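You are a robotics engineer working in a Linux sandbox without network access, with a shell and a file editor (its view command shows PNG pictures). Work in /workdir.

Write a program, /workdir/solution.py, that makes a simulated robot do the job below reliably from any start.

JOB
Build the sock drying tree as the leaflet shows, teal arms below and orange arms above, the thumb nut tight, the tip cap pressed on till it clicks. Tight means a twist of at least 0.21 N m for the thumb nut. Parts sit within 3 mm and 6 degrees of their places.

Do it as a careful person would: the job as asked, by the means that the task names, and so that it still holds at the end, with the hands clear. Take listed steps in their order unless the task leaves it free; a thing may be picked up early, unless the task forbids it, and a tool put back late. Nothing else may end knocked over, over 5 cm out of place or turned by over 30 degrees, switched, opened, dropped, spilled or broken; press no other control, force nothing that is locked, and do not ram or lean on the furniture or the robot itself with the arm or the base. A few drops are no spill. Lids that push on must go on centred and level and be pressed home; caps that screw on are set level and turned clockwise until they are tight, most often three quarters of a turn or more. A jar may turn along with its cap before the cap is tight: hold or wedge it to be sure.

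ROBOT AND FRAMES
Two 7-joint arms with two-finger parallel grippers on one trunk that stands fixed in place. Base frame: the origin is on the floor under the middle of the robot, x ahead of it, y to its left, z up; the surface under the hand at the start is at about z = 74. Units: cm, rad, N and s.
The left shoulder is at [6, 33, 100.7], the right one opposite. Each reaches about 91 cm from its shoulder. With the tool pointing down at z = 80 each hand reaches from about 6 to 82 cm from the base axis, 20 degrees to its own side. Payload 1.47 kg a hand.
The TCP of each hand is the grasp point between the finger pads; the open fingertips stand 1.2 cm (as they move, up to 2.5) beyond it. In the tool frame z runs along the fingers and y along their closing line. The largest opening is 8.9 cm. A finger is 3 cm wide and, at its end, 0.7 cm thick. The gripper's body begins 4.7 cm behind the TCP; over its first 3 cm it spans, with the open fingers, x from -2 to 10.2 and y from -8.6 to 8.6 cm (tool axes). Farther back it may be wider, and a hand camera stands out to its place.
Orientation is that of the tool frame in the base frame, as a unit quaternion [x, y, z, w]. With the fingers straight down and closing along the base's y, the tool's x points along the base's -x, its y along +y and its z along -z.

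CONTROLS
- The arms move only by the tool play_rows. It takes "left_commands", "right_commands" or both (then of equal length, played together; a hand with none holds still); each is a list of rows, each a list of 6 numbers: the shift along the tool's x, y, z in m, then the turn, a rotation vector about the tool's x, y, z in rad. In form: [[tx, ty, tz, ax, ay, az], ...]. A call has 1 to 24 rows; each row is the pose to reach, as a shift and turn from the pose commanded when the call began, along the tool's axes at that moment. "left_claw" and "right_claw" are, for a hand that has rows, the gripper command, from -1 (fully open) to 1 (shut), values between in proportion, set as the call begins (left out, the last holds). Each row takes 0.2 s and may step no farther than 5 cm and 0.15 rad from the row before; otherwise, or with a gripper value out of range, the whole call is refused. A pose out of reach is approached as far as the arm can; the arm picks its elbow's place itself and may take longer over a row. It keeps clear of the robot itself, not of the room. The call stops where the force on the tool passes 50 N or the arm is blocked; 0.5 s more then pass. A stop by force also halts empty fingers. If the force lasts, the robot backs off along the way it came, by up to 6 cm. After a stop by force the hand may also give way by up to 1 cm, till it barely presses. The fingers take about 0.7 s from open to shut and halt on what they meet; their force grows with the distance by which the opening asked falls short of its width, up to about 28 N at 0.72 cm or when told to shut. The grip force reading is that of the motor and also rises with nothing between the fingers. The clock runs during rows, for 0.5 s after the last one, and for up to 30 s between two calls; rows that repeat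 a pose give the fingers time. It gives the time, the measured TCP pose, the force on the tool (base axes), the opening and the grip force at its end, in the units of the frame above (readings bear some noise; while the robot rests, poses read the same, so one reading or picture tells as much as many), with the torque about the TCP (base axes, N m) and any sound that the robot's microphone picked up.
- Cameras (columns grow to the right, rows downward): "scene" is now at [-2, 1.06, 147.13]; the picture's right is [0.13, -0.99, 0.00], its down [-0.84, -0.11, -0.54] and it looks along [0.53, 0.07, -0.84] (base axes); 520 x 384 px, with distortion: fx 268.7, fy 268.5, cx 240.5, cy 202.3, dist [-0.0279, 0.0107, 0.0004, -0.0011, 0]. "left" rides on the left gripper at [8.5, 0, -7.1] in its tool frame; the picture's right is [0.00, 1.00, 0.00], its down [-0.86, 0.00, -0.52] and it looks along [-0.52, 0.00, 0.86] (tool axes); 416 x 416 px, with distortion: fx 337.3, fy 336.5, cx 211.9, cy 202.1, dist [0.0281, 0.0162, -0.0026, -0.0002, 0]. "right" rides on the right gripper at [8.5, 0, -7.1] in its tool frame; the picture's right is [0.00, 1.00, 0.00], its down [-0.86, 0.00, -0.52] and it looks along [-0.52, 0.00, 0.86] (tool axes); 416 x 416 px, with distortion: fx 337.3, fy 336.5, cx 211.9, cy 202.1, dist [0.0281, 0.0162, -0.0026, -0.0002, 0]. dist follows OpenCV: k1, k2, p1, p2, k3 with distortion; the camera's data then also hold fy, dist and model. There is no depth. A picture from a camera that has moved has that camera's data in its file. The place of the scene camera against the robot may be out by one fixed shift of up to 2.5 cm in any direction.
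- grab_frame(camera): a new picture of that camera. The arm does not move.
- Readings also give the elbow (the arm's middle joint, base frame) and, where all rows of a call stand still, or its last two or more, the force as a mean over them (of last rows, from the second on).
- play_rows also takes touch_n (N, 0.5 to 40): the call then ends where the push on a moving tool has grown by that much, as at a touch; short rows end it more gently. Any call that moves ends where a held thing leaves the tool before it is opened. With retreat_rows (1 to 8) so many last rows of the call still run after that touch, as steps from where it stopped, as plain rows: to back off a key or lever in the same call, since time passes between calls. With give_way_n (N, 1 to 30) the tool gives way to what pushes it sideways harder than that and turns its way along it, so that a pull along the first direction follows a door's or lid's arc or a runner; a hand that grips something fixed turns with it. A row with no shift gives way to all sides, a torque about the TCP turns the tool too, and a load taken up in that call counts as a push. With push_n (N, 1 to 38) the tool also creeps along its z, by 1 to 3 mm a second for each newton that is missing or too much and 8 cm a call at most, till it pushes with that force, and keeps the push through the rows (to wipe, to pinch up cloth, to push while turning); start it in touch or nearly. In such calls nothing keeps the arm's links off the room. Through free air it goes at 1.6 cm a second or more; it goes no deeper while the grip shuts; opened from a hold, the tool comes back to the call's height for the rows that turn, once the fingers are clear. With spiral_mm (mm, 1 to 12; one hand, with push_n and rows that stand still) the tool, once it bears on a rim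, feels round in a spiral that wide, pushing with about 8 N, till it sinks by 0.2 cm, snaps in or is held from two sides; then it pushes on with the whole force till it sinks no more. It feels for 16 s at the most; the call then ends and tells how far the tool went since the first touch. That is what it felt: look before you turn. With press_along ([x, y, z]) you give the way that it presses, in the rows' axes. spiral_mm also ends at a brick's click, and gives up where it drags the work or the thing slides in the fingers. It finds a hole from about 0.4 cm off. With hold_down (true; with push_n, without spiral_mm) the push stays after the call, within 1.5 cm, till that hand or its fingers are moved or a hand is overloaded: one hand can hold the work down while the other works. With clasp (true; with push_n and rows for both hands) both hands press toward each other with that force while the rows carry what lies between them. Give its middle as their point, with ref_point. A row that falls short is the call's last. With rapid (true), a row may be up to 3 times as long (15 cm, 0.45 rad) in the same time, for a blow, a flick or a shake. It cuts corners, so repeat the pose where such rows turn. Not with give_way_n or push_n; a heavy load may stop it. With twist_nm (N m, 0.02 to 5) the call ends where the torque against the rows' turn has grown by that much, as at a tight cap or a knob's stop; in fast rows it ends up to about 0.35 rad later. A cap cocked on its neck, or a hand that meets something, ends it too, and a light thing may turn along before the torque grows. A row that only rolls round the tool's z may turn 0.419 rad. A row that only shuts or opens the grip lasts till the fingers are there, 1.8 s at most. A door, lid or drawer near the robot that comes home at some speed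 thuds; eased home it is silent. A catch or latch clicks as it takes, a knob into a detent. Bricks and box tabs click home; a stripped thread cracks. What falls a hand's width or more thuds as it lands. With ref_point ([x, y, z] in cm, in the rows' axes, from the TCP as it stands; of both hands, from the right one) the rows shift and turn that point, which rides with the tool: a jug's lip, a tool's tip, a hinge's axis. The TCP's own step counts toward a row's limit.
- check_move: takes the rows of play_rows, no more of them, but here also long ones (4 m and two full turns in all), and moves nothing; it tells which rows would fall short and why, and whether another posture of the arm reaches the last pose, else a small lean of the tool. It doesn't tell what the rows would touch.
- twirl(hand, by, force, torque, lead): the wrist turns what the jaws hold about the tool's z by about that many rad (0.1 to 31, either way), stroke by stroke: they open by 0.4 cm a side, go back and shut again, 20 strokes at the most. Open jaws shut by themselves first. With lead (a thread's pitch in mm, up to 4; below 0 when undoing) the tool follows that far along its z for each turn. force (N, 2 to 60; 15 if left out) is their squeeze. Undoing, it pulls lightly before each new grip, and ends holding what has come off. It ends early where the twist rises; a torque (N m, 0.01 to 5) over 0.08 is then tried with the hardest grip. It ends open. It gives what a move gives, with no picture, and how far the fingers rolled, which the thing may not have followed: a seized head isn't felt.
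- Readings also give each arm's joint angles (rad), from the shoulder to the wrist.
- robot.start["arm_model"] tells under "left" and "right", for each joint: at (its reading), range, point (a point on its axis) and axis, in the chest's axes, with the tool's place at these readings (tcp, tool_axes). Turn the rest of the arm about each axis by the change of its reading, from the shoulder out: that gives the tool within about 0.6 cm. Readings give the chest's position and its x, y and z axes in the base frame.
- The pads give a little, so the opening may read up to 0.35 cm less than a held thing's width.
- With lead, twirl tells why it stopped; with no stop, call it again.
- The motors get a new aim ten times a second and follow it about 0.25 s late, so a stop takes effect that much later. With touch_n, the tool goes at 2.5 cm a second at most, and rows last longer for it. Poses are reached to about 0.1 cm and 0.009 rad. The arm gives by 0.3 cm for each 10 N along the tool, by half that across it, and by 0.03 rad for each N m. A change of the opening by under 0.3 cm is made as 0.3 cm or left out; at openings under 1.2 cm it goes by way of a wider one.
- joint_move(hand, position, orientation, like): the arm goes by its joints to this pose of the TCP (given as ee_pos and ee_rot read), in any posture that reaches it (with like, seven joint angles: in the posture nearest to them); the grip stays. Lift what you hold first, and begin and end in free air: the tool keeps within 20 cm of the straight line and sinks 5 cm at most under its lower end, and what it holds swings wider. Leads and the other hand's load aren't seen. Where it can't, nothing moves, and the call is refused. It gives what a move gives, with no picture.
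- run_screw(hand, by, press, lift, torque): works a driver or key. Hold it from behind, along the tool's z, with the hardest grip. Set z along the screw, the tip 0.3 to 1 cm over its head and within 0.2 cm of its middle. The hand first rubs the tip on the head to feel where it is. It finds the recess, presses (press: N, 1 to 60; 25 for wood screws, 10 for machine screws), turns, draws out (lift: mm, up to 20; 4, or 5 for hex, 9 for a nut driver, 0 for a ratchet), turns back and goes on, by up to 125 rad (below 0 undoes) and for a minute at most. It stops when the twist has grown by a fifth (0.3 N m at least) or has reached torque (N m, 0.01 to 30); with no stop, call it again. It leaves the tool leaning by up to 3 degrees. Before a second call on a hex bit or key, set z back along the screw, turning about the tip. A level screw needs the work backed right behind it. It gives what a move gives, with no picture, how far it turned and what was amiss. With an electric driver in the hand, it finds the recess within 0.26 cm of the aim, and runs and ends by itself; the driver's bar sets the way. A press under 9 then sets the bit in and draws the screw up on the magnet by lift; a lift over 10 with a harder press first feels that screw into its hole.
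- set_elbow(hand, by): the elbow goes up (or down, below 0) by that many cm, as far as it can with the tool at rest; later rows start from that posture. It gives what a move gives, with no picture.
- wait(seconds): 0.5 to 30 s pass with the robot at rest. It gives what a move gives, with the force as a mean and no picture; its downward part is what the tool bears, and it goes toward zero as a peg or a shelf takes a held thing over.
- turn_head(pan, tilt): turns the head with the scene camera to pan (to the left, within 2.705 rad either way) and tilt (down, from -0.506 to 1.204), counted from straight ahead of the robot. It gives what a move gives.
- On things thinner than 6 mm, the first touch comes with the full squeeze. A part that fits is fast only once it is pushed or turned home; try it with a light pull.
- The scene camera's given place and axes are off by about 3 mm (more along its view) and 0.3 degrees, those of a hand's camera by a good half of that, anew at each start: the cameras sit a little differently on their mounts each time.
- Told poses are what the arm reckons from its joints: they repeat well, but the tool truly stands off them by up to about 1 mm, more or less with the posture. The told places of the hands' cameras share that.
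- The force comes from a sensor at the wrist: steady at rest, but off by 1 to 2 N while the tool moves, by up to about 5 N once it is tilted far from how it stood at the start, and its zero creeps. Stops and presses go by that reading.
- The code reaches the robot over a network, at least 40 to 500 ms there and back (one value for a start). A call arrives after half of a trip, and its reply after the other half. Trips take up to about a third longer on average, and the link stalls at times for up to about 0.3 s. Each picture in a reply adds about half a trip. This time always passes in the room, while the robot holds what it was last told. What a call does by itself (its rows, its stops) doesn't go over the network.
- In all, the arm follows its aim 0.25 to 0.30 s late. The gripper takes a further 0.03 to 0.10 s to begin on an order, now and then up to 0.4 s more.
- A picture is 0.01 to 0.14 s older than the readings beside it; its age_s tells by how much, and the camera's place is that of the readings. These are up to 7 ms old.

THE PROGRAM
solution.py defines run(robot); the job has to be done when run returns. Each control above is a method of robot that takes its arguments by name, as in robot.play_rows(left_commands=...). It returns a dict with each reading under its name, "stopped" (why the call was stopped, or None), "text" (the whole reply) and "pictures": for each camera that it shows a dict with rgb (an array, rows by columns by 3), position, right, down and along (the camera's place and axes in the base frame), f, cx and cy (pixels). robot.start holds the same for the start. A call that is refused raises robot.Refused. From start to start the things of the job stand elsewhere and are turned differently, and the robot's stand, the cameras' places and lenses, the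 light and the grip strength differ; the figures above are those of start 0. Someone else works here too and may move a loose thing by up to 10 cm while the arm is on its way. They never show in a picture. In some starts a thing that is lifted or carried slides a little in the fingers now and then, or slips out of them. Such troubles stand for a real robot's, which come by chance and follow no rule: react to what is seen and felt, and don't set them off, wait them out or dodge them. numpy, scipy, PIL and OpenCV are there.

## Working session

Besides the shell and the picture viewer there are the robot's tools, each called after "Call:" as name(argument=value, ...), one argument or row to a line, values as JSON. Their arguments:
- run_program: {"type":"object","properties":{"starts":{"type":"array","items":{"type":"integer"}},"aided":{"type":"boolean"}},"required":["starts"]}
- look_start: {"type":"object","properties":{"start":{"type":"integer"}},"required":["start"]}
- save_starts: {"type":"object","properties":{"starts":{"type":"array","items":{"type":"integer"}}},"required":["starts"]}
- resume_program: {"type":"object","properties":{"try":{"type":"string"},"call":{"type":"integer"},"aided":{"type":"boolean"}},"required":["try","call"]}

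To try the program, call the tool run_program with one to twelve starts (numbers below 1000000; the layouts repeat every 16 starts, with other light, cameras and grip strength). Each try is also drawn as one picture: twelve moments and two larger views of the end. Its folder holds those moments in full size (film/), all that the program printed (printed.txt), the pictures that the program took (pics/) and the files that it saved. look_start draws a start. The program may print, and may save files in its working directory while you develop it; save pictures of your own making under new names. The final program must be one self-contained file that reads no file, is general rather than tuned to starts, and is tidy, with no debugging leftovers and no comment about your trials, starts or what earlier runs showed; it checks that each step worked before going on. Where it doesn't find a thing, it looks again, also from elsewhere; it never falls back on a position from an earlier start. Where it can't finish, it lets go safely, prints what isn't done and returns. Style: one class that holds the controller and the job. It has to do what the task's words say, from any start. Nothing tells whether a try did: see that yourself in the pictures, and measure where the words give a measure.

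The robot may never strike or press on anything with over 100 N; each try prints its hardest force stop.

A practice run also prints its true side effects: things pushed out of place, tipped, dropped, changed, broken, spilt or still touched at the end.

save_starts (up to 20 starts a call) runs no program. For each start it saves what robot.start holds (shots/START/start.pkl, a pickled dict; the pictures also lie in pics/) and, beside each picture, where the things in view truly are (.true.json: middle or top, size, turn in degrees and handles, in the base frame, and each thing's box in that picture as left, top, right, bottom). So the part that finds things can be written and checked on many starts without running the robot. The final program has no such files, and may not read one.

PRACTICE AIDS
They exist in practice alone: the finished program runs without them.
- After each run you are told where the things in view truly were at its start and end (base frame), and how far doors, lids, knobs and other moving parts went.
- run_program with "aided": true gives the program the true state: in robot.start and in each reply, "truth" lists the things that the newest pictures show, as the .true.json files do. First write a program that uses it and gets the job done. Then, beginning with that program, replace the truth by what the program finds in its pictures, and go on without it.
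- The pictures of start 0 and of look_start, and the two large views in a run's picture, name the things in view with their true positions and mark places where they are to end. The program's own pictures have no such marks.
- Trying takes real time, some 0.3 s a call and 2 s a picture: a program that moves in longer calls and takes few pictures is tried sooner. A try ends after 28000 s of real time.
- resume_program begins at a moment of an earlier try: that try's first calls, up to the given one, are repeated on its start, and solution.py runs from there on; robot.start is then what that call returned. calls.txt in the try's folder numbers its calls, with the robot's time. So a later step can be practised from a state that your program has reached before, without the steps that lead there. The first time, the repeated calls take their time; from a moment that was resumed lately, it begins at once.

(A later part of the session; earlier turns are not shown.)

Call:
run_program(
  starts=[205,198,200,208,209,210,211,215],
  aided=true,
)

```text
start 205: the program ran to its end; ended at 1704 s after 919 calls; force stops 0; side effects: none; picture: runs/050_start205/film.png
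truly, at the start (base frame, cm): long spacer middle [57.6, 4.6, 75.4], turned 91.0 degrees; teal hub middle [51.2, 33.0, 75.7], turned 129.0 degrees; teal clip arm middle [27.3, 18.3, 77.5], turned 90.0 degrees; teal clip arm middle [31.8, 18.3, 77.5], turned 90.0 degrees; teal clip arm middle [38.0, 27.9, 77.3], turned 89.0 degrees; teal clip arm middle [40.8, 18.3, 77.5], turned 90.0 degrees; lock disc middle [49.3, 17.7, 76.3], turned -90.0 degrees; short spacer middle [57.8, -4.0, 75.4], turned -94.0 degrees; orange hub middle [56.7, -42.3, 75.4], turned 100.0 degrees; orange clip arm middle [45.4, -48.7, 75.7], turned -133.0 degrees; orange clip arm middle [26.9, -30.3, 77.5], turned -68.0 degrees; orange clip arm middle [31.5, -38.2, 76.9], turned -176.0 degrees; orange clip arm middle [40.3, -35.1, 77.5], turned 102.0 degrees; lock disc middle [49.3, -31.3, 76.3], turned -90.0 degrees; thumb nut middle [39.6, -19.2, 75.9], turned 64.0 degrees; yellow tip cap middle [44.7, -22.6, 76.2], turned -179.0 degrees
truly, at the end (base frame, cm): long spacer middle [39.7, -6.7, 81.9], turned -105.0 degrees; teal hub middle [39.7, -6.7, 86.5], turned 180.0 degrees; teal clip arm middle [31.7, -6.7, 86.4], turned 180.0 degrees; teal clip arm middle [39.7, 1.3, 86.5], turned 90.0 degrees; teal clip arm middle [39.7, -14.8, 86.4], turned -90.0 degrees; teal clip arm middle [47.8, -6.8, 86.4], turned 0.0 degrees; lock disc middle [39.8, -6.7, 88.5], turned 15.0 degrees; short spacer middle [39.7, -6.8, 91.3], turned 135.0 degrees; orange hub middle [39.8, -6.8, 94.6], turned -180.0 degrees; orange clip arm middle [35.1, -2.1, 94.5], turned 135.0 degrees; orange clip arm middle [44.4, -11.4, 94.5], turned -45.0 degrees; orange clip arm middle [35.1, -11.4, 94.5], turned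 -135.0 degrees; orange clip arm middle [44.4, -2.1, 94.5], turned 45.0 degrees; lock disc middle [39.8, -6.7, 96.6], turned -99.0 degrees; thumb nut middle [39.8, -6.8, 97.6], turned 176.0 degrees; yellow tip cap middle [39.8, -6.8, 99.7], turned -13.0 degrees
The tree is built.
 real 2736 cpu 350 twist 0.28

start 198: the program ran to its end; ended at 1919 s after 947 calls; force stops 0; side effects: none; picture: runs/050_start198/film.png
truly, at the start (base frame, cm): long spacer middle [53.4, 20.9, 78.9], turned 151.0 degrees; teal hub middle [49.6, 40.0, 76.0], turned -93.0 degrees; teal clip arm middle [26.7, 34.0, 77.6], turned -80.0 degrees; teal clip arm middle [37.7, 37.8, 76.9], turned -179.0 degrees; teal clip arm middle [36.3, 28.3, 77.5], turned 90.0 degrees; teal clip arm middle [40.8, 28.3, 77.5], turned 90.0 degrees; lock disc middle [49.3, 27.7, 76.3], turned -90.0 degrees; short spacer middle [58.2, 0.3, 75.4], turned 96.0 degrees; orange hub middle [54.8, -35.6, 75.7], turned -124.0 degrees; orange clip arm middle [27.3, -20.4, 77.5], turned -90.0 degrees; orange clip arm middle [31.8, -20.4, 77.5], turned -90.0 degrees; orange clip arm middle [27.6, -31.1, 76.9], turned -150.0 degrees; orange clip arm middle [44.6, -18.5, 76.9], turned -90.0 degrees; lock disc middle [49.3, -21.3, 76.3], turned -90.0 degrees; thumb nut middle [26.8, 8.4, 75.9], turned 153.0 degrees; yellow tip cap middle [21.5, 22.2, 75.0], turned -107.0 degrees
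truly, at the end (base frame, cm): long spacer middle [39.8, 3.3, 81.9], turned -105.0 degrees; teal hub middle [39.8, 3.3, 86.5], turned 0.0 degrees; teal clip arm middle [31.7, 3.4, 86.4], turned 180.0 degrees; teal clip arm middle [39.8, -4.7, 86.4], turned -90.0 degrees; teal clip arm middle [39.8, 11.4, 86.4], turned 90.0 degrees; lock disc middle [39.7, 3.3, 88.5], turned -1.0 degrees; short spacer middle [39.8, 3.3, 91.3], turned -167.0 degrees; orange hub middle [39.8, 3.3, 94.6], turned -90.0 degrees; orange clip arm middle [44.5, 7.9, 94.6], turned 44.0 degrees; orange clip arm middle [44.3, -1.4, 94.5], turned -46.0 degrees; orange clip arm middle [35.1, 7.9, 94.5], turned 135.0 degrees; orange clip arm middle [35.2, -1.4, 94.5], turned -134.0 degrees; lock disc middle [39.8, 3.3, 96.6], turned -55.0 degrees; thumb nut middle [39.7, 3.3, 97.6], turned -20.0 degrees; yellow tip cap middle [39.7, 3.3, 99.7], turned 160.0 degrees
The tree is built.
 real 2910 cpu 242 twist 0.27

start 200: the program ran to its end; ended at 1685 s after 885 calls; force stops 0; side effects: none; picture: runs/050_start200/film.png
truly, at the start (base frame, cm): long spacer middle [56.0, 19.1, 77.7], turned 140.0 degrees; teal hub middle [49.3, 36.7, 76.0], turned -90.0 degrees; teal clip arm middle [55.8, 30.2, 75.7], turned -102.0 degrees; teal clip arm middle [31.8, 28.3, 77.5], turned 90.0 degrees; teal clip arm middle [37.5, 47.1, 74.5], turned -169.0 degrees; teal clip arm middle [53.6, 45.0, 75.7], turned -162.0 degrees; lock disc middle [49.3, 27.7, 76.3], turned -90.0 degrees; short spacer middle [57.1, -6.4, 75.4], turned 97.0 degrees; orange hub middle [56.2, -33.4, 75.5], turned 119.0 degrees; orange clip arm middle [27.1, -21.5, 77.5], turned 89.0 degrees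; orange clip arm middle [31.8, -20.4, 77.5], turned -90.0 degrees; orange clip arm middle [38.7, -33.3, 76.9], turned 157.0 degrees; orange clip arm middle [35.2, -21.8, 77.5], turned 77.0 degrees; lock disc middle [49.3, -21.3, 76.3], turned -90.0 degrees; thumb nut middle [30.3, 18.6, 75.9], turned -17.0 degrees; yellow tip cap middle [24.2, -11.8, 76.2], turned -123.0 degrees
truly, at the end (base frame, cm): long spacer middle [39.7, 3.1, 81.9], turned -126.0 degrees; teal hub middle [39.8, 3.2, 86.5], turned 1.0 degrees; teal clip arm middle [47.9, 3.3, 86.4], turned 1.0 degrees; teal clip arm middle [39.7, 11.3, 86.4], turned 90.0 degrees; teal clip arm middle [39.9, -4.9, 86.4], turned -90.0 degrees; teal clip arm middle [31.7, 3.1, 86.4], turned -180.0 degrees; lock disc middle [39.8, 3.2, 88.5], turned -2.0 degrees; short spacer middle [39.8, 3.2, 91.3], turned 6.0 degrees; orange hub middle [39.8, 3.2, 94.6], turned -90.0 degrees; orange clip arm middle [35.4, 8.1, 94.5], turned 131.0 degrees; orange clip arm middle [35.4, -1.7, 94.5], turned -131.0 degrees; orange clip arm middle [44.6, 7.6, 94.5], turned 41.0 degrees; orange clip arm middle [44.6, -1.2, 94.5], turned -41.0 degrees; lock disc middle [39.9, 3.2, 96.6], turned -26.0 degrees; thumb nut middle [39.7, 3.2, 97.6], turned -33.0 degrees; yellow tip cap middle [39.7, 3.2, 99.7], turned -108.0 degrees
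The tree is built.
 real 2683 cpu 237 twist 0.28

start 208: the program ran to its end; ended at 1839 s after 898 calls; force stops 0; side effects: none; picture: runs/050_start208/film.png
truly, at the start (base frame, cm): long spacer middle [50.8, 15.0, 78.9], turned -136.0 degrees; teal hub middle [53.6, 40.8, 76.0], turned 71.0 degrees; teal clip arm middle [31.3, 30.1, 77.3], turned -108.0 degrees; teal clip arm middle [36.8, 28.3, 77.5], turned 90.0 degrees; teal clip arm middle [43.7, 43.5, 76.6], turned 117.0 degrees; teal clip arm middle [45.8, 28.3, 77.5], turned 90.0 degrees; lock disc middle [54.3, 27.7, 76.3], turned -90.0 degrees; short spacer middle [57.1, 2.9, 77.7], turned -9.0 degrees; orange hub middle [57.5, -37.7, 75.5], turned 155.0 degrees; orange clip arm middle [32.3, -20.3, 77.5], turned -90.0 degrees; orange clip arm middle [36.5, -16.7, 77.4], turned -75.0 degrees; orange clip arm middle [38.8, -32.5, 76.9], turned -148.0 degrees; orange clip arm middle [43.0, -23.4, 77.2], turned -113.0 degrees; lock disc middle [54.3, -21.3, 76.3], turned -90.0 degrees; thumb nut middle [32.1, 17.7, 75.9], turned 95.0 degrees; yellow tip cap middle [32.2, 8.2, 76.2], turned 22.0 degrees
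truly, at the end (base frame, cm): long spacer middle [44.8, 3.3, 81.9], turned -22.0 degrees; teal hub middle [44.9, 3.2, 86.5], turned -180.0 degrees; teal clip arm middle [36.8, 3.2, 86.4], turned 180.0 degrees; teal clip arm middle [44.9, 11.2, 86.5], turned 89.0 degrees; teal clip arm middle [44.8, -4.9, 86.4], turned -90.0 degrees; teal clip arm middle [52.9, 3.2, 86.5], turned 0.0 degrees; lock disc middle [44.9, 3.2, 96.6], turned -99.0 degrees; short spacer middle [44.9, 3.2, 91.3], turned -160.0 degrees; orange hub middle [44.9, 3.2, 94.6], turned -91.0 degrees; orange clip arm middle [40.3, 7.9, 94.5], turned 134.0 degrees; orange clip arm middle [40.3, -1.5, 94.5], turned -134.0 degrees; orange clip arm middle [49.6, 7.8, 94.5], turned 44.0 degrees; orange clip arm middle [49.5, -1.5, 94.5], turned -45.0 degrees; lock disc middle [44.8, 3.2, 88.5], turned -77.0 degrees; thumb nut middle [44.8, 3.2, 97.6], turned -1.0 degrees; yellow tip cap middle [44.8, 3.2, 99.7], turned -23.0 degrees
The tree is built.
 real 2742 cpu 214 twist 0.26

start 209: the program ran to its end; ended at 1725 s after 913 calls; force stops 0; side effects: none; picture: runs/050_start209/film.png
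truly, at the start (base frame, cm): long spacer middle [57.7, 17.5, 75.4], turned 91.0 degrees; teal hub middle [53.4, 49.2, 75.5], turned 172.0 degrees; teal clip arm middle [27.3, 33.3, 77.5], turned 90.0 degrees; teal clip arm middle [31.8, 33.3, 77.5], turned 90.0 degrees; teal clip arm middle [36.3, 33.3, 77.5], turned 90.0 degrees; teal clip arm middle [44.4, 37.6, 76.9], turned 91.0 degrees; lock disc middle [49.3, 32.7, 76.3], turned -90.0 degrees; short spacer middle [46.0, -5.6, 77.7], turned 6.0 degrees; orange hub middle [30.7, -25.8, 76.0], turned -24.0 degrees; orange clip arm middle [27.3, -15.4, 77.5], turned -90.0 degrees; orange clip arm middle [38.5, -16.1, 76.9], turned -26.0 degrees; orange clip arm middle [48.8, -34.4, 75.7], turned 59.0 degrees; orange clip arm middle [48.3, -24.4, 76.9], turned 137.0 degrees; lock disc middle [49.3, -16.3, 76.3], turned -90.0 degrees; thumb nut middle [30.9, -6.3, 75.9], turned 50.0 degrees; yellow tip cap middle [40.0, -8.3, 76.2], turned 135.0 degrees
truly, at the end (base frame, cm): long spacer middle [39.9, 8.2, 82.0], turned 104.0 degrees; teal hub middle [39.9, 8.1, 86.5], turned 90.0 degrees; teal clip arm middle [31.8, 8.3, 86.4], turned 178.0 degrees; teal clip arm middle [40.0, 16.2, 86.5], turned 89.0 degrees; teal clip arm middle [47.9, 8.1, 86.5], turned 0.0 degrees; teal clip arm middle [39.8, 0.1, 86.4], turned -91.0 degrees; lock disc middle [39.9, 8.1, 96.6], turned -71.0 degrees; short spacer middle [39.9, 8.2, 91.3], turned -100.0 degrees; orange hub middle [39.9, 8.1, 94.6], turned 90.0 degrees; orange clip arm middle [44.4, 3.4, 94.5], turned -47.0 degrees; orange clip arm middle [35.2, 3.5, 94.5], turned -135.0 degrees; orange clip arm middle [44.6, 12.7, 94.5], turned 44.0 degrees; orange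 clip arm middle [35.2, 12.8, 94.5], turned 135.0 degrees; lock disc middle [39.8, 8.1, 88.5], turned -83.0 degrees; thumb nut middle [39.8, 8.2, 97.6], turned -39.0 degrees; yellow tip cap middle [39.8, 8.2, 99.7], turned -119.0 degrees
The tree is built.
 real 2532 cpu 289 twist 0.28

start 210: the program ran to its end; ended at 1837 s after 1118 calls; force stops 0; side effects: none; picture: runs/050_start210/film.png
truly, at the start (base frame, cm): long spacer middle [56.6, 21.6, 78.9], turned 131.0 degrees; teal hub middle [55.2, 46.3, 76.0], turned 123.0 degrees; teal clip arm middle [37.3, 33.3, 77.5], turned 90.0 degrees; teal clip arm middle [41.8, 33.3, 77.5], turned 90.0 degrees; teal clip arm middle [46.3, 33.3, 77.5], turned 90.0 degrees; teal clip arm middle [42.5, 45.6, 76.9], turned -139.0 degrees; lock disc middle [59.3, 32.7, 76.3], turned -90.0 degrees; short spacer middle [60.7, -4.8, 77.7], turned -117.0 degrees; orange hub middle [51.3, -27.2, 76.0], turned 87.0 degrees; orange clip arm middle [37.3, -15.3, 77.5], turned -90.0 degrees; orange clip arm middle [49.3, -14.0, 77.4], turned -94.0 degrees; orange clip arm middle [61.5, -34.0, 75.7], turned -6.0 degrees; orange clip arm middle [35.2, -24.3, 76.8], turned 161.0 degrees; lock disc middle [59.3, -16.3, 76.3], turned -90.0 degrees; thumb nut middle [37.9, 4.8, 75.9], turned -145.0 degrees; yellow tip cap middle [48.6, -6.7, 76.2], turned -168.0 degrees
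truly, at the end (base frame, cm): long spacer middle [50.0, 8.1, 81.9], turned -101.0 degrees; teal hub middle [49.9, 8.2, 86.5], turned 180.0 degrees; teal clip arm middle [49.8, 0.1, 86.4], turned -90.0 degrees; teal clip arm middle [50.0, 16.2, 86.4], turned 89.0 degrees; teal clip arm middle [58.0, 8.1, 86.4], turned 0.0 degrees; teal clip arm middle [41.8, 8.2, 86.4], turned 180.0 degrees; lock disc middle [50.0, 8.2, 88.5], turned 16.0 degrees; short spacer middle [49.9, 8.1, 91.3], turned 30.0 degrees; orange hub middle [49.9, 8.2, 94.6], turned -90.0 degrees; orange clip arm middle [45.2, 3.5, 94.5], turned -135.0 degrees; orange clip arm middle [54.5, 3.5, 94.5], turned -45.0 degrees; orange clip arm middle [45.2, 12.8, 94.5], turned 135.0 degrees; orange clip arm middle [54.6, 12.7, 94.5], turned 44.0 degrees; lock disc middle [49.9, 8.2, 96.6], turned -116.0 degrees; thumb nut middle [49.9, 8.2, 97.6], turned 7.0 degrees; yellow tip cap middle [49.9, 8.2, 99.7], turned 132.0 degrees
The tree is built.
 real 2973 cpu 203 twist 0.26

start 211: the program ran to its end; ended at 1793 s after 1000 calls; force stops 0; side effects: none; picture: runs/050_start211/film.png
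truly, at the start (base frame, cm): long spacer middle [61.1, 5.4, 77.7], turned -167.0 degrees; teal hub middle [35.3, 45.1, 76.0], turned 27.0 degrees; teal clip arm middle [32.3, 33.3, 77.5], turned 90.0 degrees; teal clip arm middle [36.8, 33.3, 77.5], turned 90.0 degrees; teal clip arm middle [51.5, 48.0, 76.6], turned 107.0 degrees; teal clip arm middle [45.8, 33.3, 77.5], turned 90.0 degrees; lock disc middle [54.3, 32.7, 76.3], turned -90.0 degrees; short spacer middle [51.8, -7.3, 77.7], turned 126.0 degrees; orange hub middle [54.0, -29.1, 76.0], turned -111.0 degrees; orange clip arm middle [34.9, -26.2, 76.9], turned 41.0 degrees; orange clip arm middle [34.1, -18.6, 76.9], turned -177.0 degrees; orange clip arm middle [47.0, -22.3, 76.9], turned 0.0 degrees; orange clip arm middle [45.8, -15.4, 77.5], turned -90.0 degrees; lock disc middle [54.3, -16.3, 76.3], turned -90.0 degrees; thumb nut middle [42.8, -3.3, 75.9], turned 170.0 degrees; yellow tip cap middle [30.9, 13.0, 76.2], turned 49.0 degrees
truly, at the end (base frame, cm): long spacer middle [44.8, 8.3, 81.9], turned -34.0 degrees; teal hub middle [44.8, 8.2, 86.5], turned -90.0 degrees; teal clip arm middle [36.8, 8.2, 86.4], turned -179.0 degrees; teal clip arm middle [44.8, 16.3, 86.5], turned 90.0 degrees; teal clip arm middle [44.8, 0.1, 86.4], turned -90.0 degrees; teal clip arm middle [52.9, 8.2, 86.4], turned 0.0 degrees; lock disc middle [44.8, 8.3, 88.5], turned 44.0 degrees; short spacer middle [44.9, 8.3, 91.3], turned 74.0 degrees; orange hub middle [44.8, 8.2, 94.6], turned 90.0 degrees; orange clip arm middle [40.2, 12.9, 94.5], turned 134.0 degrees; orange clip arm middle [40.1, 3.6, 94.5], turned -135.0 degrees; orange clip arm middle [49.4, 3.5, 94.5], turned -46.0 degrees; orange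 clip arm middle [49.6, 12.8, 94.5], turned 44.0 degrees; lock disc middle [44.8, 8.3, 96.6], turned -116.0 degrees; thumb nut middle [44.8, 8.2, 97.6], turned 143.0 degrees; yellow tip cap middle [44.8, 8.2, 99.7], turned 18.0 degrees
The tree is built.
 real 2813 cpu 224 twist 0.31

start 215: the program ran to its end; ended at 2068 s after 1057 calls; force stops 0; side effects: none; picture: runs/050_start215/film.png
truly, at the start (base frame, cm): long spacer middle [60.6, 29.0, 77.7], turned -81.0 degrees; teal hub middle [50.5, 49.5, 75.5], turned 93.0 degrees; teal clip arm middle [62.1, 44.0, 75.1], turned 48.0 degrees; teal clip arm middle [36.8, 33.3, 77.5], turned 90.0 degrees; teal clip arm middle [41.3, 33.3, 77.5], turned 90.0 degrees; teal clip arm middle [45.8, 33.3, 77.5], turned 90.0 degrees; lock disc middle [54.3, 32.7, 76.3], turned -90.0 degrees; short spacer middle [58.2, 5.3, 77.7], turned -159.0 degrees; orange hub middle [61.1, -32.6, 74.8], turned -77.0 degrees; orange clip arm middle [36.7, -17.3, 77.5], turned 70.0 degrees; orange clip arm middle [44.4, -28.8, 76.9], turned 74.0 degrees; orange clip arm middle [60.9, -13.4, 75.7], turned -101.0 degrees; orange clip arm middle [57.4, -25.8, 76.9], turned 180.0 degrees; lock disc middle [54.3, -16.3, 76.3], turned -90.0 degrees; thumb nut middle [28.0, 34.0, 75.5], turned 132.0 degrees; yellow tip cap middle [30.3, 8.9, 76.2], turned -51.0 degrees
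truly, at the end (base frame, cm): long spacer middle [44.8, 8.2, 82.0], turned 17.0 degrees; teal hub middle [44.8, 8.2, 86.5], turned 180.0 degrees; teal clip arm middle [52.8, 8.2, 86.4], turned 0.0 degrees; teal clip arm middle [36.7, 8.4, 86.4], turned 179.0 degrees; teal clip arm middle [44.7, 0.2, 86.4], turned -91.0 degrees; teal clip arm middle [44.8, 16.3, 86.4], turned 90.0 degrees; lock disc middle [44.7, 8.2, 88.5], turned 14.0 degrees; short spacer middle [44.8, 8.3, 91.3], turned 149.0 degrees; orange hub middle [44.8, 8.2, 94.6], turned 89.0 degrees; orange clip arm middle [49.6, 12.8, 94.5], turned 44.0 degrees; orange clip arm middle [40.3, 13.0, 94.5], turned 134.0 degrees; orange clip arm middle [40.0, 3.8, 94.5], turned -137.0 degrees; orange clip arm middle [49.3, 3.5, 94.5], turned -46.0 degrees; lock disc middle [44.9, 8.2, 96.6], turned -27.0 degrees; thumb nut middle [44.7, 8.2, 97.6], turned -8.0 degrees; yellow tip cap middle [44.7, 8.2, 99.7], turned -154.0 degrees
The tree is built.
 real 3049 cpu 255 twist 0.29
```

```bash
cd /workdir; for r in runs/050_*; do echo $r; grep -c unstick $r/log.txt; grep 'XX' $r/log.txt | cut -c1-170; done
```

```text
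runs/050_start198
0
XX A before arms 0.0 [39.8  3.3] nut 25.0
XX  F [ 0.5  0.5 -1.3] [ 0.3  0.9 -1.4] None [ 0.9  0.7 -1.3] turn 1.03 True -0.07
XX A after arms 0.0 [39.77  3.25] nut -23.0
XX B before arms 0.0 [39.8  3.3] nut 26.0
XX  F [ 0.6  0.2 -1.1] [ 0.9  2.7 -1.4] [ 0.6  0.1 -1.3] [ 0.7 -0.1 -1.1] turn 0.74 True -0.05
XX B after arms 0.0 [39.8   3.28] nut -23.0
XX C before arms 0.0 [39.8  3.3] nut 26.0
XX  F [ 0.5  0.7 -0.8] [ 0.5  0.  -1. ] [ 0.5  0.  -1. ] [ 0.6  0.6 -1.3] turn 0.71 True -0.09
XX C after arms 0.0 [39.8  3.3] nut -20.0
XX A before arms 0.0 [39.8  3.3] nut 28.0
XX  F [ 0.4  0.6 -1.3] [ 0.4  0.1 -1.4] None [ 1.2  0.7 -1.2] turn 0.97 True -0.12
XX A after arms 0.0 [39.8  3.3] nut -22.0
XX B before arms 0.0 [39.8  3.3] nut 27.0
XX  F [ 0.2  1.  -1.2] [ 0.1 -0.4 -1.4] [ 0.3 -0.4 -1.2] [ 0.9  0.5 -1. ] turn 0.72 True -0.10
XX B after arms 0.0 [39.8  3.3] nut -20.0
XX C before arms 0.0 [39.8  3.3] nut 28.0
XX  F [ 0.6  0.2 -1.4] [ 0.8  1.5 -1.6] [ 0.6  0.8 -1.5] [ 0.5 -0.1 -1.2] turn 0.74 True -0.06
XX C after arms 0.0 [39.8  3.3] nut -20.0
runs/050_start200
0
XX A before arms 0.0 [39.77  3.17] nut 5.0
XX  F [ 1.3  0.5 -0.5] [ 1.4  3.1 -0.1] None [ 1.9  0.  -0.4] turn 0.53 True -0.08
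XX A after arms 0.0 [39.77  3.17] nut -32.0
XX B before arms 0.0 [39.77  3.17] nut 16.0
XX  F [ 1.1 -0.6 -0.3] [ 1.2  0.6 -0.5] [ 1.2  0.7 -0.5] [ 1.  -1.8 -0.4] turn 0.67 True -0.09
XX B after arms 1.0 [39.77  3.2 ] nut -35.0
XX C before arms 1.0 [39.73  3.17] nut 14.0
XX  F [ 1.1 -1.3  0.1] [ 1.  -1.  -0.1] [ 0.8 -1.  -0.2] [-0.7 -2.1  0.1] turn 1.00 True -0.14
XX C after arms 1.0 [39.77  3.17] nut -33.0
XX A before arms 1.0 [39.73  3.17] nut 15.0
XX  F [ 0.7 -1.4 -0.1] [ 0.9 -1.4  0. ] None [-0.4 -1.9  0.2] turn 0.91 True -0.07
XX A after arms 0.8 [39.77  3.17] nut -33.0
XX B before arms 1.0 [39.73  3.17] nut 15.0
XX  F [ 0.5 -1.4 -0. ] [ 0.3 -1.9 -0.1] [ 0.5 -2.3 -0.2] [-0.8 -1.4  0.1] turn 0.74 True -0.05
XX B after arms 0.5 [39.77  3.17] nut -32.0
XX C before arms 1.0 [39.73  3.17] nut 16.0
XX  F [ 0.9 -1.   0.1] [ 0.9 -1.4  0. ] [ 0.8 -1.5  0. ] [-0.4 -1.7  0.1] turn 0.91 True -0.07
XX C after arms 0.2 [39.77  3.17] nut -33.0
runs/050_start205
0
XX A before arms 0.0 [39.77 -6.78] nut -136.0
XX  F [ 0.  -0.1  0.4] [-0.4  2.1 -1.7] None [-0.4 -0.7  0.1] turn 0.70 True -0.18
XX A after arms 0.0 [39.77 -6.8 ] nut 176.0
XX B before arms 0.0 [39.73 -6.78] nut -136.0
XX  F [-0.  -0.1  0.1] [-0.1  2.3 -0.2] [0.1 0.1 0.1] [-0.4 -0.5  0.3] turn 0.72 True -0.18
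XX B after arms 0.0 [39.73 -6.78] nut 178.0
XX C before arms 0.0 [39.73 -6.75] nut -134.0
XX  F [0.1 0.1 0.3] [0.3 1.5 0.1] [0.2 0.5 0.1] [ 0.4 -0.5  0.2] turn 0.75 True -0.17
XX C after arms 0.0 [39.73 -6.78] nut 178.0
XX A before arms 0.0 [39.73 -6.75] nut -134.0
XX  F [ 0.2 -0.3  0.1] [0.5 2.2 0.2] None [-0.1 -0.3  0.1] turn 0.75 True -0.01
XX A after arms 0.0 [39.73 -6.75] nut 179.0
XX B before arms 0.0 [39.7  -6.75] nut -134.0
XX  F [0.3 0.1 0.2] [0.  2.5 0.1] [ 0.2  0.4 -0. ] [ 0.1  0.  -0. ] turn 0.79 True -0.03
XX B after arms 0.0 [39.73 -6.75] nut 177.0
XX C before arms 0.0 [39.7  -6.72] nut -135.0
XX  F [ 0.4 -0.1  0.2] [0.3 2.1 0.1] [ 0.4  0.3 -0. ] [ 0.4 -0.3 -0.1] turn 0.77 True -0.19
XX C after arms 0.0 [39.73 -6.75] nut 176.0
runs/050_start208
0
XX A before arms 0.0 [44.85  3.22] nut 34.0
XX  F [-0.6 -0.3 -0.2] [-0.9 -0.1  0.1] None [-0.6 -0.1 -0. ] turn 0.48 True -0.05
XX A after arms 0.0 [44.85  3.22] nut -2.0
XX B before arms 0.0 [44.85  3.22] nut 33.0
XX  F [ 0.1 -0.6  0.3] [ 0.2 -0.3  0.1] [ 0.1 -0.4  0.1] [-0.1 -0.6  0.2] turn 0.60 True -0.10
XX B after arms -0.5 [44.85  3.22] nut -5.0
XX C before arms -0.2 [44.85  3.22] nut 33.0
XX  F [-0.3 -0.5  0.3] [-0.2 -0.5  0.3] [-0.1 -0.5  0.4] [-0.7 -0.4  1. ] turn 0.72 True 0.00
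XX C after arms -0.2 [44.85  3.22] nut -1.0
XX A before arms -0.2 [44.88  3.22] nut 33.0
XX  F [-0.7 -0.4  0.6] [-0.7 -0.3  0.6] None [-0.1 -0.6  0.5] turn 0.55 True 0.00
XX A after arms -0.5 [44.85  3.22] nut -3.0
XX B before arms -0.2 [44.88  3.22] nut 33.0
XX  F [-0.7 -0.1  0.6] [-0.7 -0.9  0.4] [-0.5 -1.1  0.4] [-0.5  0.3  0.4] turn 0.70 True -0.05
XX B after arms -0.5 [44.85  3.22] nut -4.0
XX C before arms -0.2 [44.88  3.25] nut 33.0
XX  F [-0.2 -0.3  0.6] [-0.5  1.2  0.3] [-0.3 -0.1  0.2] [-0.1 -0.6  0.7] turn 0.50 True -0.08
XX C after arms -0.2 [44.88  3.22] nut -1.0
runs/050_start209
0
XX A before arms -0.2 [39.85  8.2 ] nut -6.0
XX  F [ 1.3 -0.7 -0.2] [ 1.3 -1.  -0.3] None [-0.  -1.8  0. ] turn 0.82 True -0.10
XX A after arms -0.2 [39.88  8.15] nut -48.0
XX B before arms -0.2 [39.9   8.17] nut -6.0
XX  F [ 1.6 -0.4 -0.2] [ 1.5 -0.3 -0.4] [ 1.4 -0.2 -0.3] [ 1.  -1.3 -0.1] turn 0.56 True -0.07
XX B after arms -0.2 [39.88  8.15] nut -43.0
XX C before arms -0.2 [39.9   8.17] nut 5.0
XX  F [ 1.1 -0.8 -0.2] [ 1.1 -1.3 -0.2] [ 1.2 -1.3 -0.2] [ 0.4 -1.6 -0.2] turn 0.60 True -0.09
XX C after arms -0.2 [39.9   8.15] nut -36.0
XX A before arms -0.2 [39.9  8.2] nut 12.0
XX  F [ 0.7  1.1 -0. ] [ 0.7  1.6 -0. ] None [ 1.4 -0.1 -0.1] turn 0.75 True -0.07
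XX A after arms -0.8 [39.9   8.15] nut -37.0
XX B before arms -0.5 [39.9  8.2] nut 11.0
XX  F [1.  1.2 0. ] [ 0.7  2.  -0.2] [ 0.7  2.  -0.1] [1.7 0.4 0.1] turn 0.83 True -0.13
XX B after arms -0.8 [39.9   8.15] nut -40.0
XX C before arms -0.5 [39.9  8.2] nut 8.0
XX  F [1.3 0.2 0. ] [ 1.5  0.1 -0.1] [ 1.5  0.1 -0.2] [ 1.1 -1.1 -0.1] turn 0.76 True -0.08
XX C after arms -1.0 [39.9   8.15] nut -39.0
runs/050_start210
0
XX A before arms -0.2 [49.88  8.18] nut 55.0
XX  F [ 0.8 -0.1 -0.2] [ 0.8 -1.4 -0. ] None [ 0.5 -1.4 -0. ] turn 0.71 True -0.18
XX A after arms -0.2 [49.88  8.18] nut 8.0
XX B before arms -0.2 [49.88  8.18] nut 56.0
XX  F [ 0.4 -0.2  0.1] [-0.  -2.7 -0.4] [ 0.9 -0.1 -0. ] [ 0.7 -1.8 -0.1] turn 0.74 True -0.17
XX B after arms -0.2 [49.9   8.18] nut 7.0
XX C before arms -0.2 [49.9   8.18] nut 55.0
XX  F [ 0.7  0.3 -0.1] [-0.4  2.7 -0. ] [ 0.7  0.2 -0.2] [ 1.4 -0.2 -0.2] turn 0.74 True -0.12
XX C after arms -0.2 [49.93  8.18] nut 6.0
XX A before arms -0.2 [49.9   8.18] nut 54.0
XX  F [-0.2 -0.1 -0.2] [-0.2 -3.1 -0.3] None [ 0.  -2.  -0.1] turn 0.70 True -0.10
XX A after arms -0.2 [49.93  8.18] nut 5.0
XX B before arms -0.2 [49.93  8.18] nut 53.0
XX  F [ 0.3 -0.4  0.1] [ 0.2 -1.1 -0.3] [ 0.4 -1.3 -0.3] [-0.3 -2.  -0.2] turn 0.90 True -0.20
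XX B after arms -0.2 [49.93  8.18] nut 8.0
XX C before arms -0.2 [49.93  8.18] nut 56.0
XX  F [ 0.5  0.2 -0.2] [ 0.1  2.1 -0.4] [ 1.1  0.1 -0.3] [ 0.5 -0.3 -0.1] turn 0.73 True -0.18
XX C after arms -0.2 [49.93  8.15] nut 7.0
runs/050_start211
0
XX A before arms 0.0 [44.83  8.22] nut 175.0
XX  F [-0.5 -0.8  1.9] [-0.5 -1.2  1.7] None [-1.1 -0.9  1.3] turn 0.88 True -0.21
XX A after arms 0.0 [44.83  8.22] nut 142.0
XX B before arms 0.0 [44.83  8.22] nut 175.0
XX  F [-0.2 -0.7  1.8] [-0.2 -1.4  1.1] [ 0.  -1.4  1.2] [-1.7 -1.1  1.5] turn 0.73 True -0.15
XX B after arms 0.0 [44.83  8.22] nut 143.0
XX C before arms 0.0 [44.83  8.22] nut 175.0
XX  F [ 0.6 -1.6  1.5] [0.3 0.1 1.3] [ 0.3 -1.1  1.5] [-0.5 -1.2  1.7] turn 0.47 True -0.09
XX C after arms 0.0 [44.83  8.22] nut 141.0
XX A before arms 0.0 [44.83  8.25] nut 175.0
XX  F [ 1.2 -0.6  1.7] [1.  1.4 1.9] None [ 1.3 -0.8  1.4] turn 0.47 True -0.18
XX A after arms 0.0 [44.83  8.25] nut 140.0
XX B before arms 0.0 [44.83  8.25] nut 174.0
XX  F [-0. -1.  2.] [0.1 1.9 2.1] [ 0.3 -0.6  1.8] [-0.8 -1.   2. ] turn 0.74 True -0.17
XX B after arms 0.0 [44.83  8.25] nut 143.0
XX C before arms 0.2 [44.83  8.25] nut 173.0
XX  F [ 0.8 -1.3  1.8] [ 0.7 -2.9  2.1] [ 0.7 -1.2  2. ] [ 0.9 -1.   1.7] turn 0.49 True -0.05
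XX C after arms 0.2 [44.83  8.25] nut 143.0
runs/050_start215
0
XX A before arms -0.2 [44.75  8.2 ] nut 50.0
XX  F [-1.4  0.9  0. ] [-1.1  2.6  0.1] None [0.1 1.2 0.1] turn 0.90 True -0.06
XX A after arms -0.2 [44.8  8.2] nut -9.0
XX B before arms -0.2 [44.75  8.22] nut 39.0
XX  F [ 0.9  0.9 -0.1] [ 0.9  0.8 -0.1] [ 0.8  0.8 -0.1] [1.3 0.1 0.1] turn 0.75 True -0.03
XX B after arms -0.2 [44.8   8.22] nut -8.0
XX C before arms -0.2 [44.72  8.22] nut 40.0
XX  F [-0.8  0.8  0.1] [-1.1  4.1  0. ] [-0.7  1.  -0. ] [0.1 1.2 0. ] turn 0.87 True -0.05
XX C after arms -0.2 [44.8   8.22] nut -10.0
XX A before arms -0.2 [44.72  8.22] nut 38.0
XX  F [-0.6  0.9 -0. ] [-1.   3.   0.2] None [0.3 1.1 0.3] turn 0.75 True -0.05
XX A after arms -0.5 [44.8   8.22] nut -10.0
XX B before arms -0.5 [44.72  8.25] nut 38.0
XX  F [-0.3  1.1  0.3] [-0.3  1.1  0.5] [-0.3  1.3  0.2] [0.6 0.9 0.5] turn 0.64 True -0.05
XX B after arms -0.5 [44.8   8.25] nut -6.0
XX C before arms -0.5 [44.72  8.25] nut 41.0
XX  F [0.3 0.8 0.2] [0.2 0.4 0.2] [0.3 0.2 0.1] [0.8 0.4 0.1] turn 0.71 True -0.05
XX C after arms -0.5 [44.8   8.22] nut -8.0
```

```bash
cd /workdir && grep -n -E 'sides|foot|true up|^   (orange|teal) clip|== 1[3-6]|twists' runs/050_start200/log.txt | cut -c1-200 | tail -50
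```

```text
61: 742/124 spiral got=[0.09 -0.09 -1.93] why=ght hand): it sank and bears again, or is held from two sides; the com
72: 761/126 sides errors=[0.02 0.07 0.1 0.16]
140:== 13 t=1099.3 calls=552
150: 1238/186 foot turned=-0.06 heading=0.00 sides=[0.01 0.06 0.09 0.15 -0.01 0.03 0.01 0]
151: 1238/186 sides errors=[0.01 0.06 0.09 0.15 -0.2 -0.17 -0.19 -0.19]
161: 1273/189 foot turned=0.12 heading=0.00 sides=[0.02 0.09 0.08 0.17 0.26 0.24 0.24 0.27]
162: 1273/189 sides errors=[0.02 0.09 0.08 0.17 0.06 0.05 0.04 0.08]
171:== 14 t=1191.9 calls=602
190:== 15 t=1353.7 calls=675
200: 1687/214 foot turned=-0.18 heading=-0.18 sides=[0.02 0.09 0.11 0.16 0.09 0.14 0.12 0.08]
201: 1687/214 sides errors=[0.02 0.09 0.11 0.16 0.04 0.08 0.07 0.03]
203: 1737/214 twists twists=[0 0.25 0.28] zero=0.02 force=[0.4 0.3 -0.4]
213: 1751/217 foot turned=-0.02 heading=-0.20 sides=[0 0.08 0.12 0.17 0.09 0.12 0.08 0.11]
222:== 16 t=1457.4 calls=732
232: 1835/232 foot turned=0.14 heading=-0.20 sides=[0.02 0.11 0.05 0.2 0.08 0.16 0.1 0.12]
247: 1903/235 foot turned=-0.01 heading=-0.20 sides=[0.01 0.12 0.05 0.2 0.08 0.16 0.11 0.13]
250:   teal clip arm [ 8.17  0.06 86.4 ] 0.0 0
251:   teal clip arm [ 0.07  8.16 86.4 ] 90.0 0
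252:   teal clip arm [ 0.17 -8.04 86.4 ] -90.0 1
253:   teal clip arm [-7.93 -0.04 86.4 ] -180.0 0
257:   orange clip arm [-4.63  4.66 94.5 ] 136.0 0
258:   orange clip arm [-4.53 -4.64 94.5 ] -134.0 0
259:   orange clip arm [ 4.67  4.76 94.5 ] 46.0 0
260:   orange clip arm [ 4.77 -4.54 94.5 ] -44.0 0
266: 2028/235 twists twists=[0 0.22 0.21 0.25 0.25 0.29] zero=0.00 force=[0.5 1.2 0.3]
270: 2164/236 twists twists=[0 0.21 0.23 0.24 0.24 0.3] zero=0.01 force=[1 1.2 0.2]
274: 2270/236 twists twists=[0 0.21 0.22 0.26] zero=0.02 force=[0.8 1 0.2]
278: 2395/236 twists twists=[0 0.18 0.21 0.21 0.25 0.26] zero=0.02 force=[0.7 1 0]
282: 2521/236 twists twists=[0 0.19 0.21 0.26] zero=0.02 force=[0.9 0.9 0]
286: 2674/236 twists twists=[0 0.2 0.22 0.25 0.23 0.26] zero=0.02 force=[0.7 1.2 -0.1]
```

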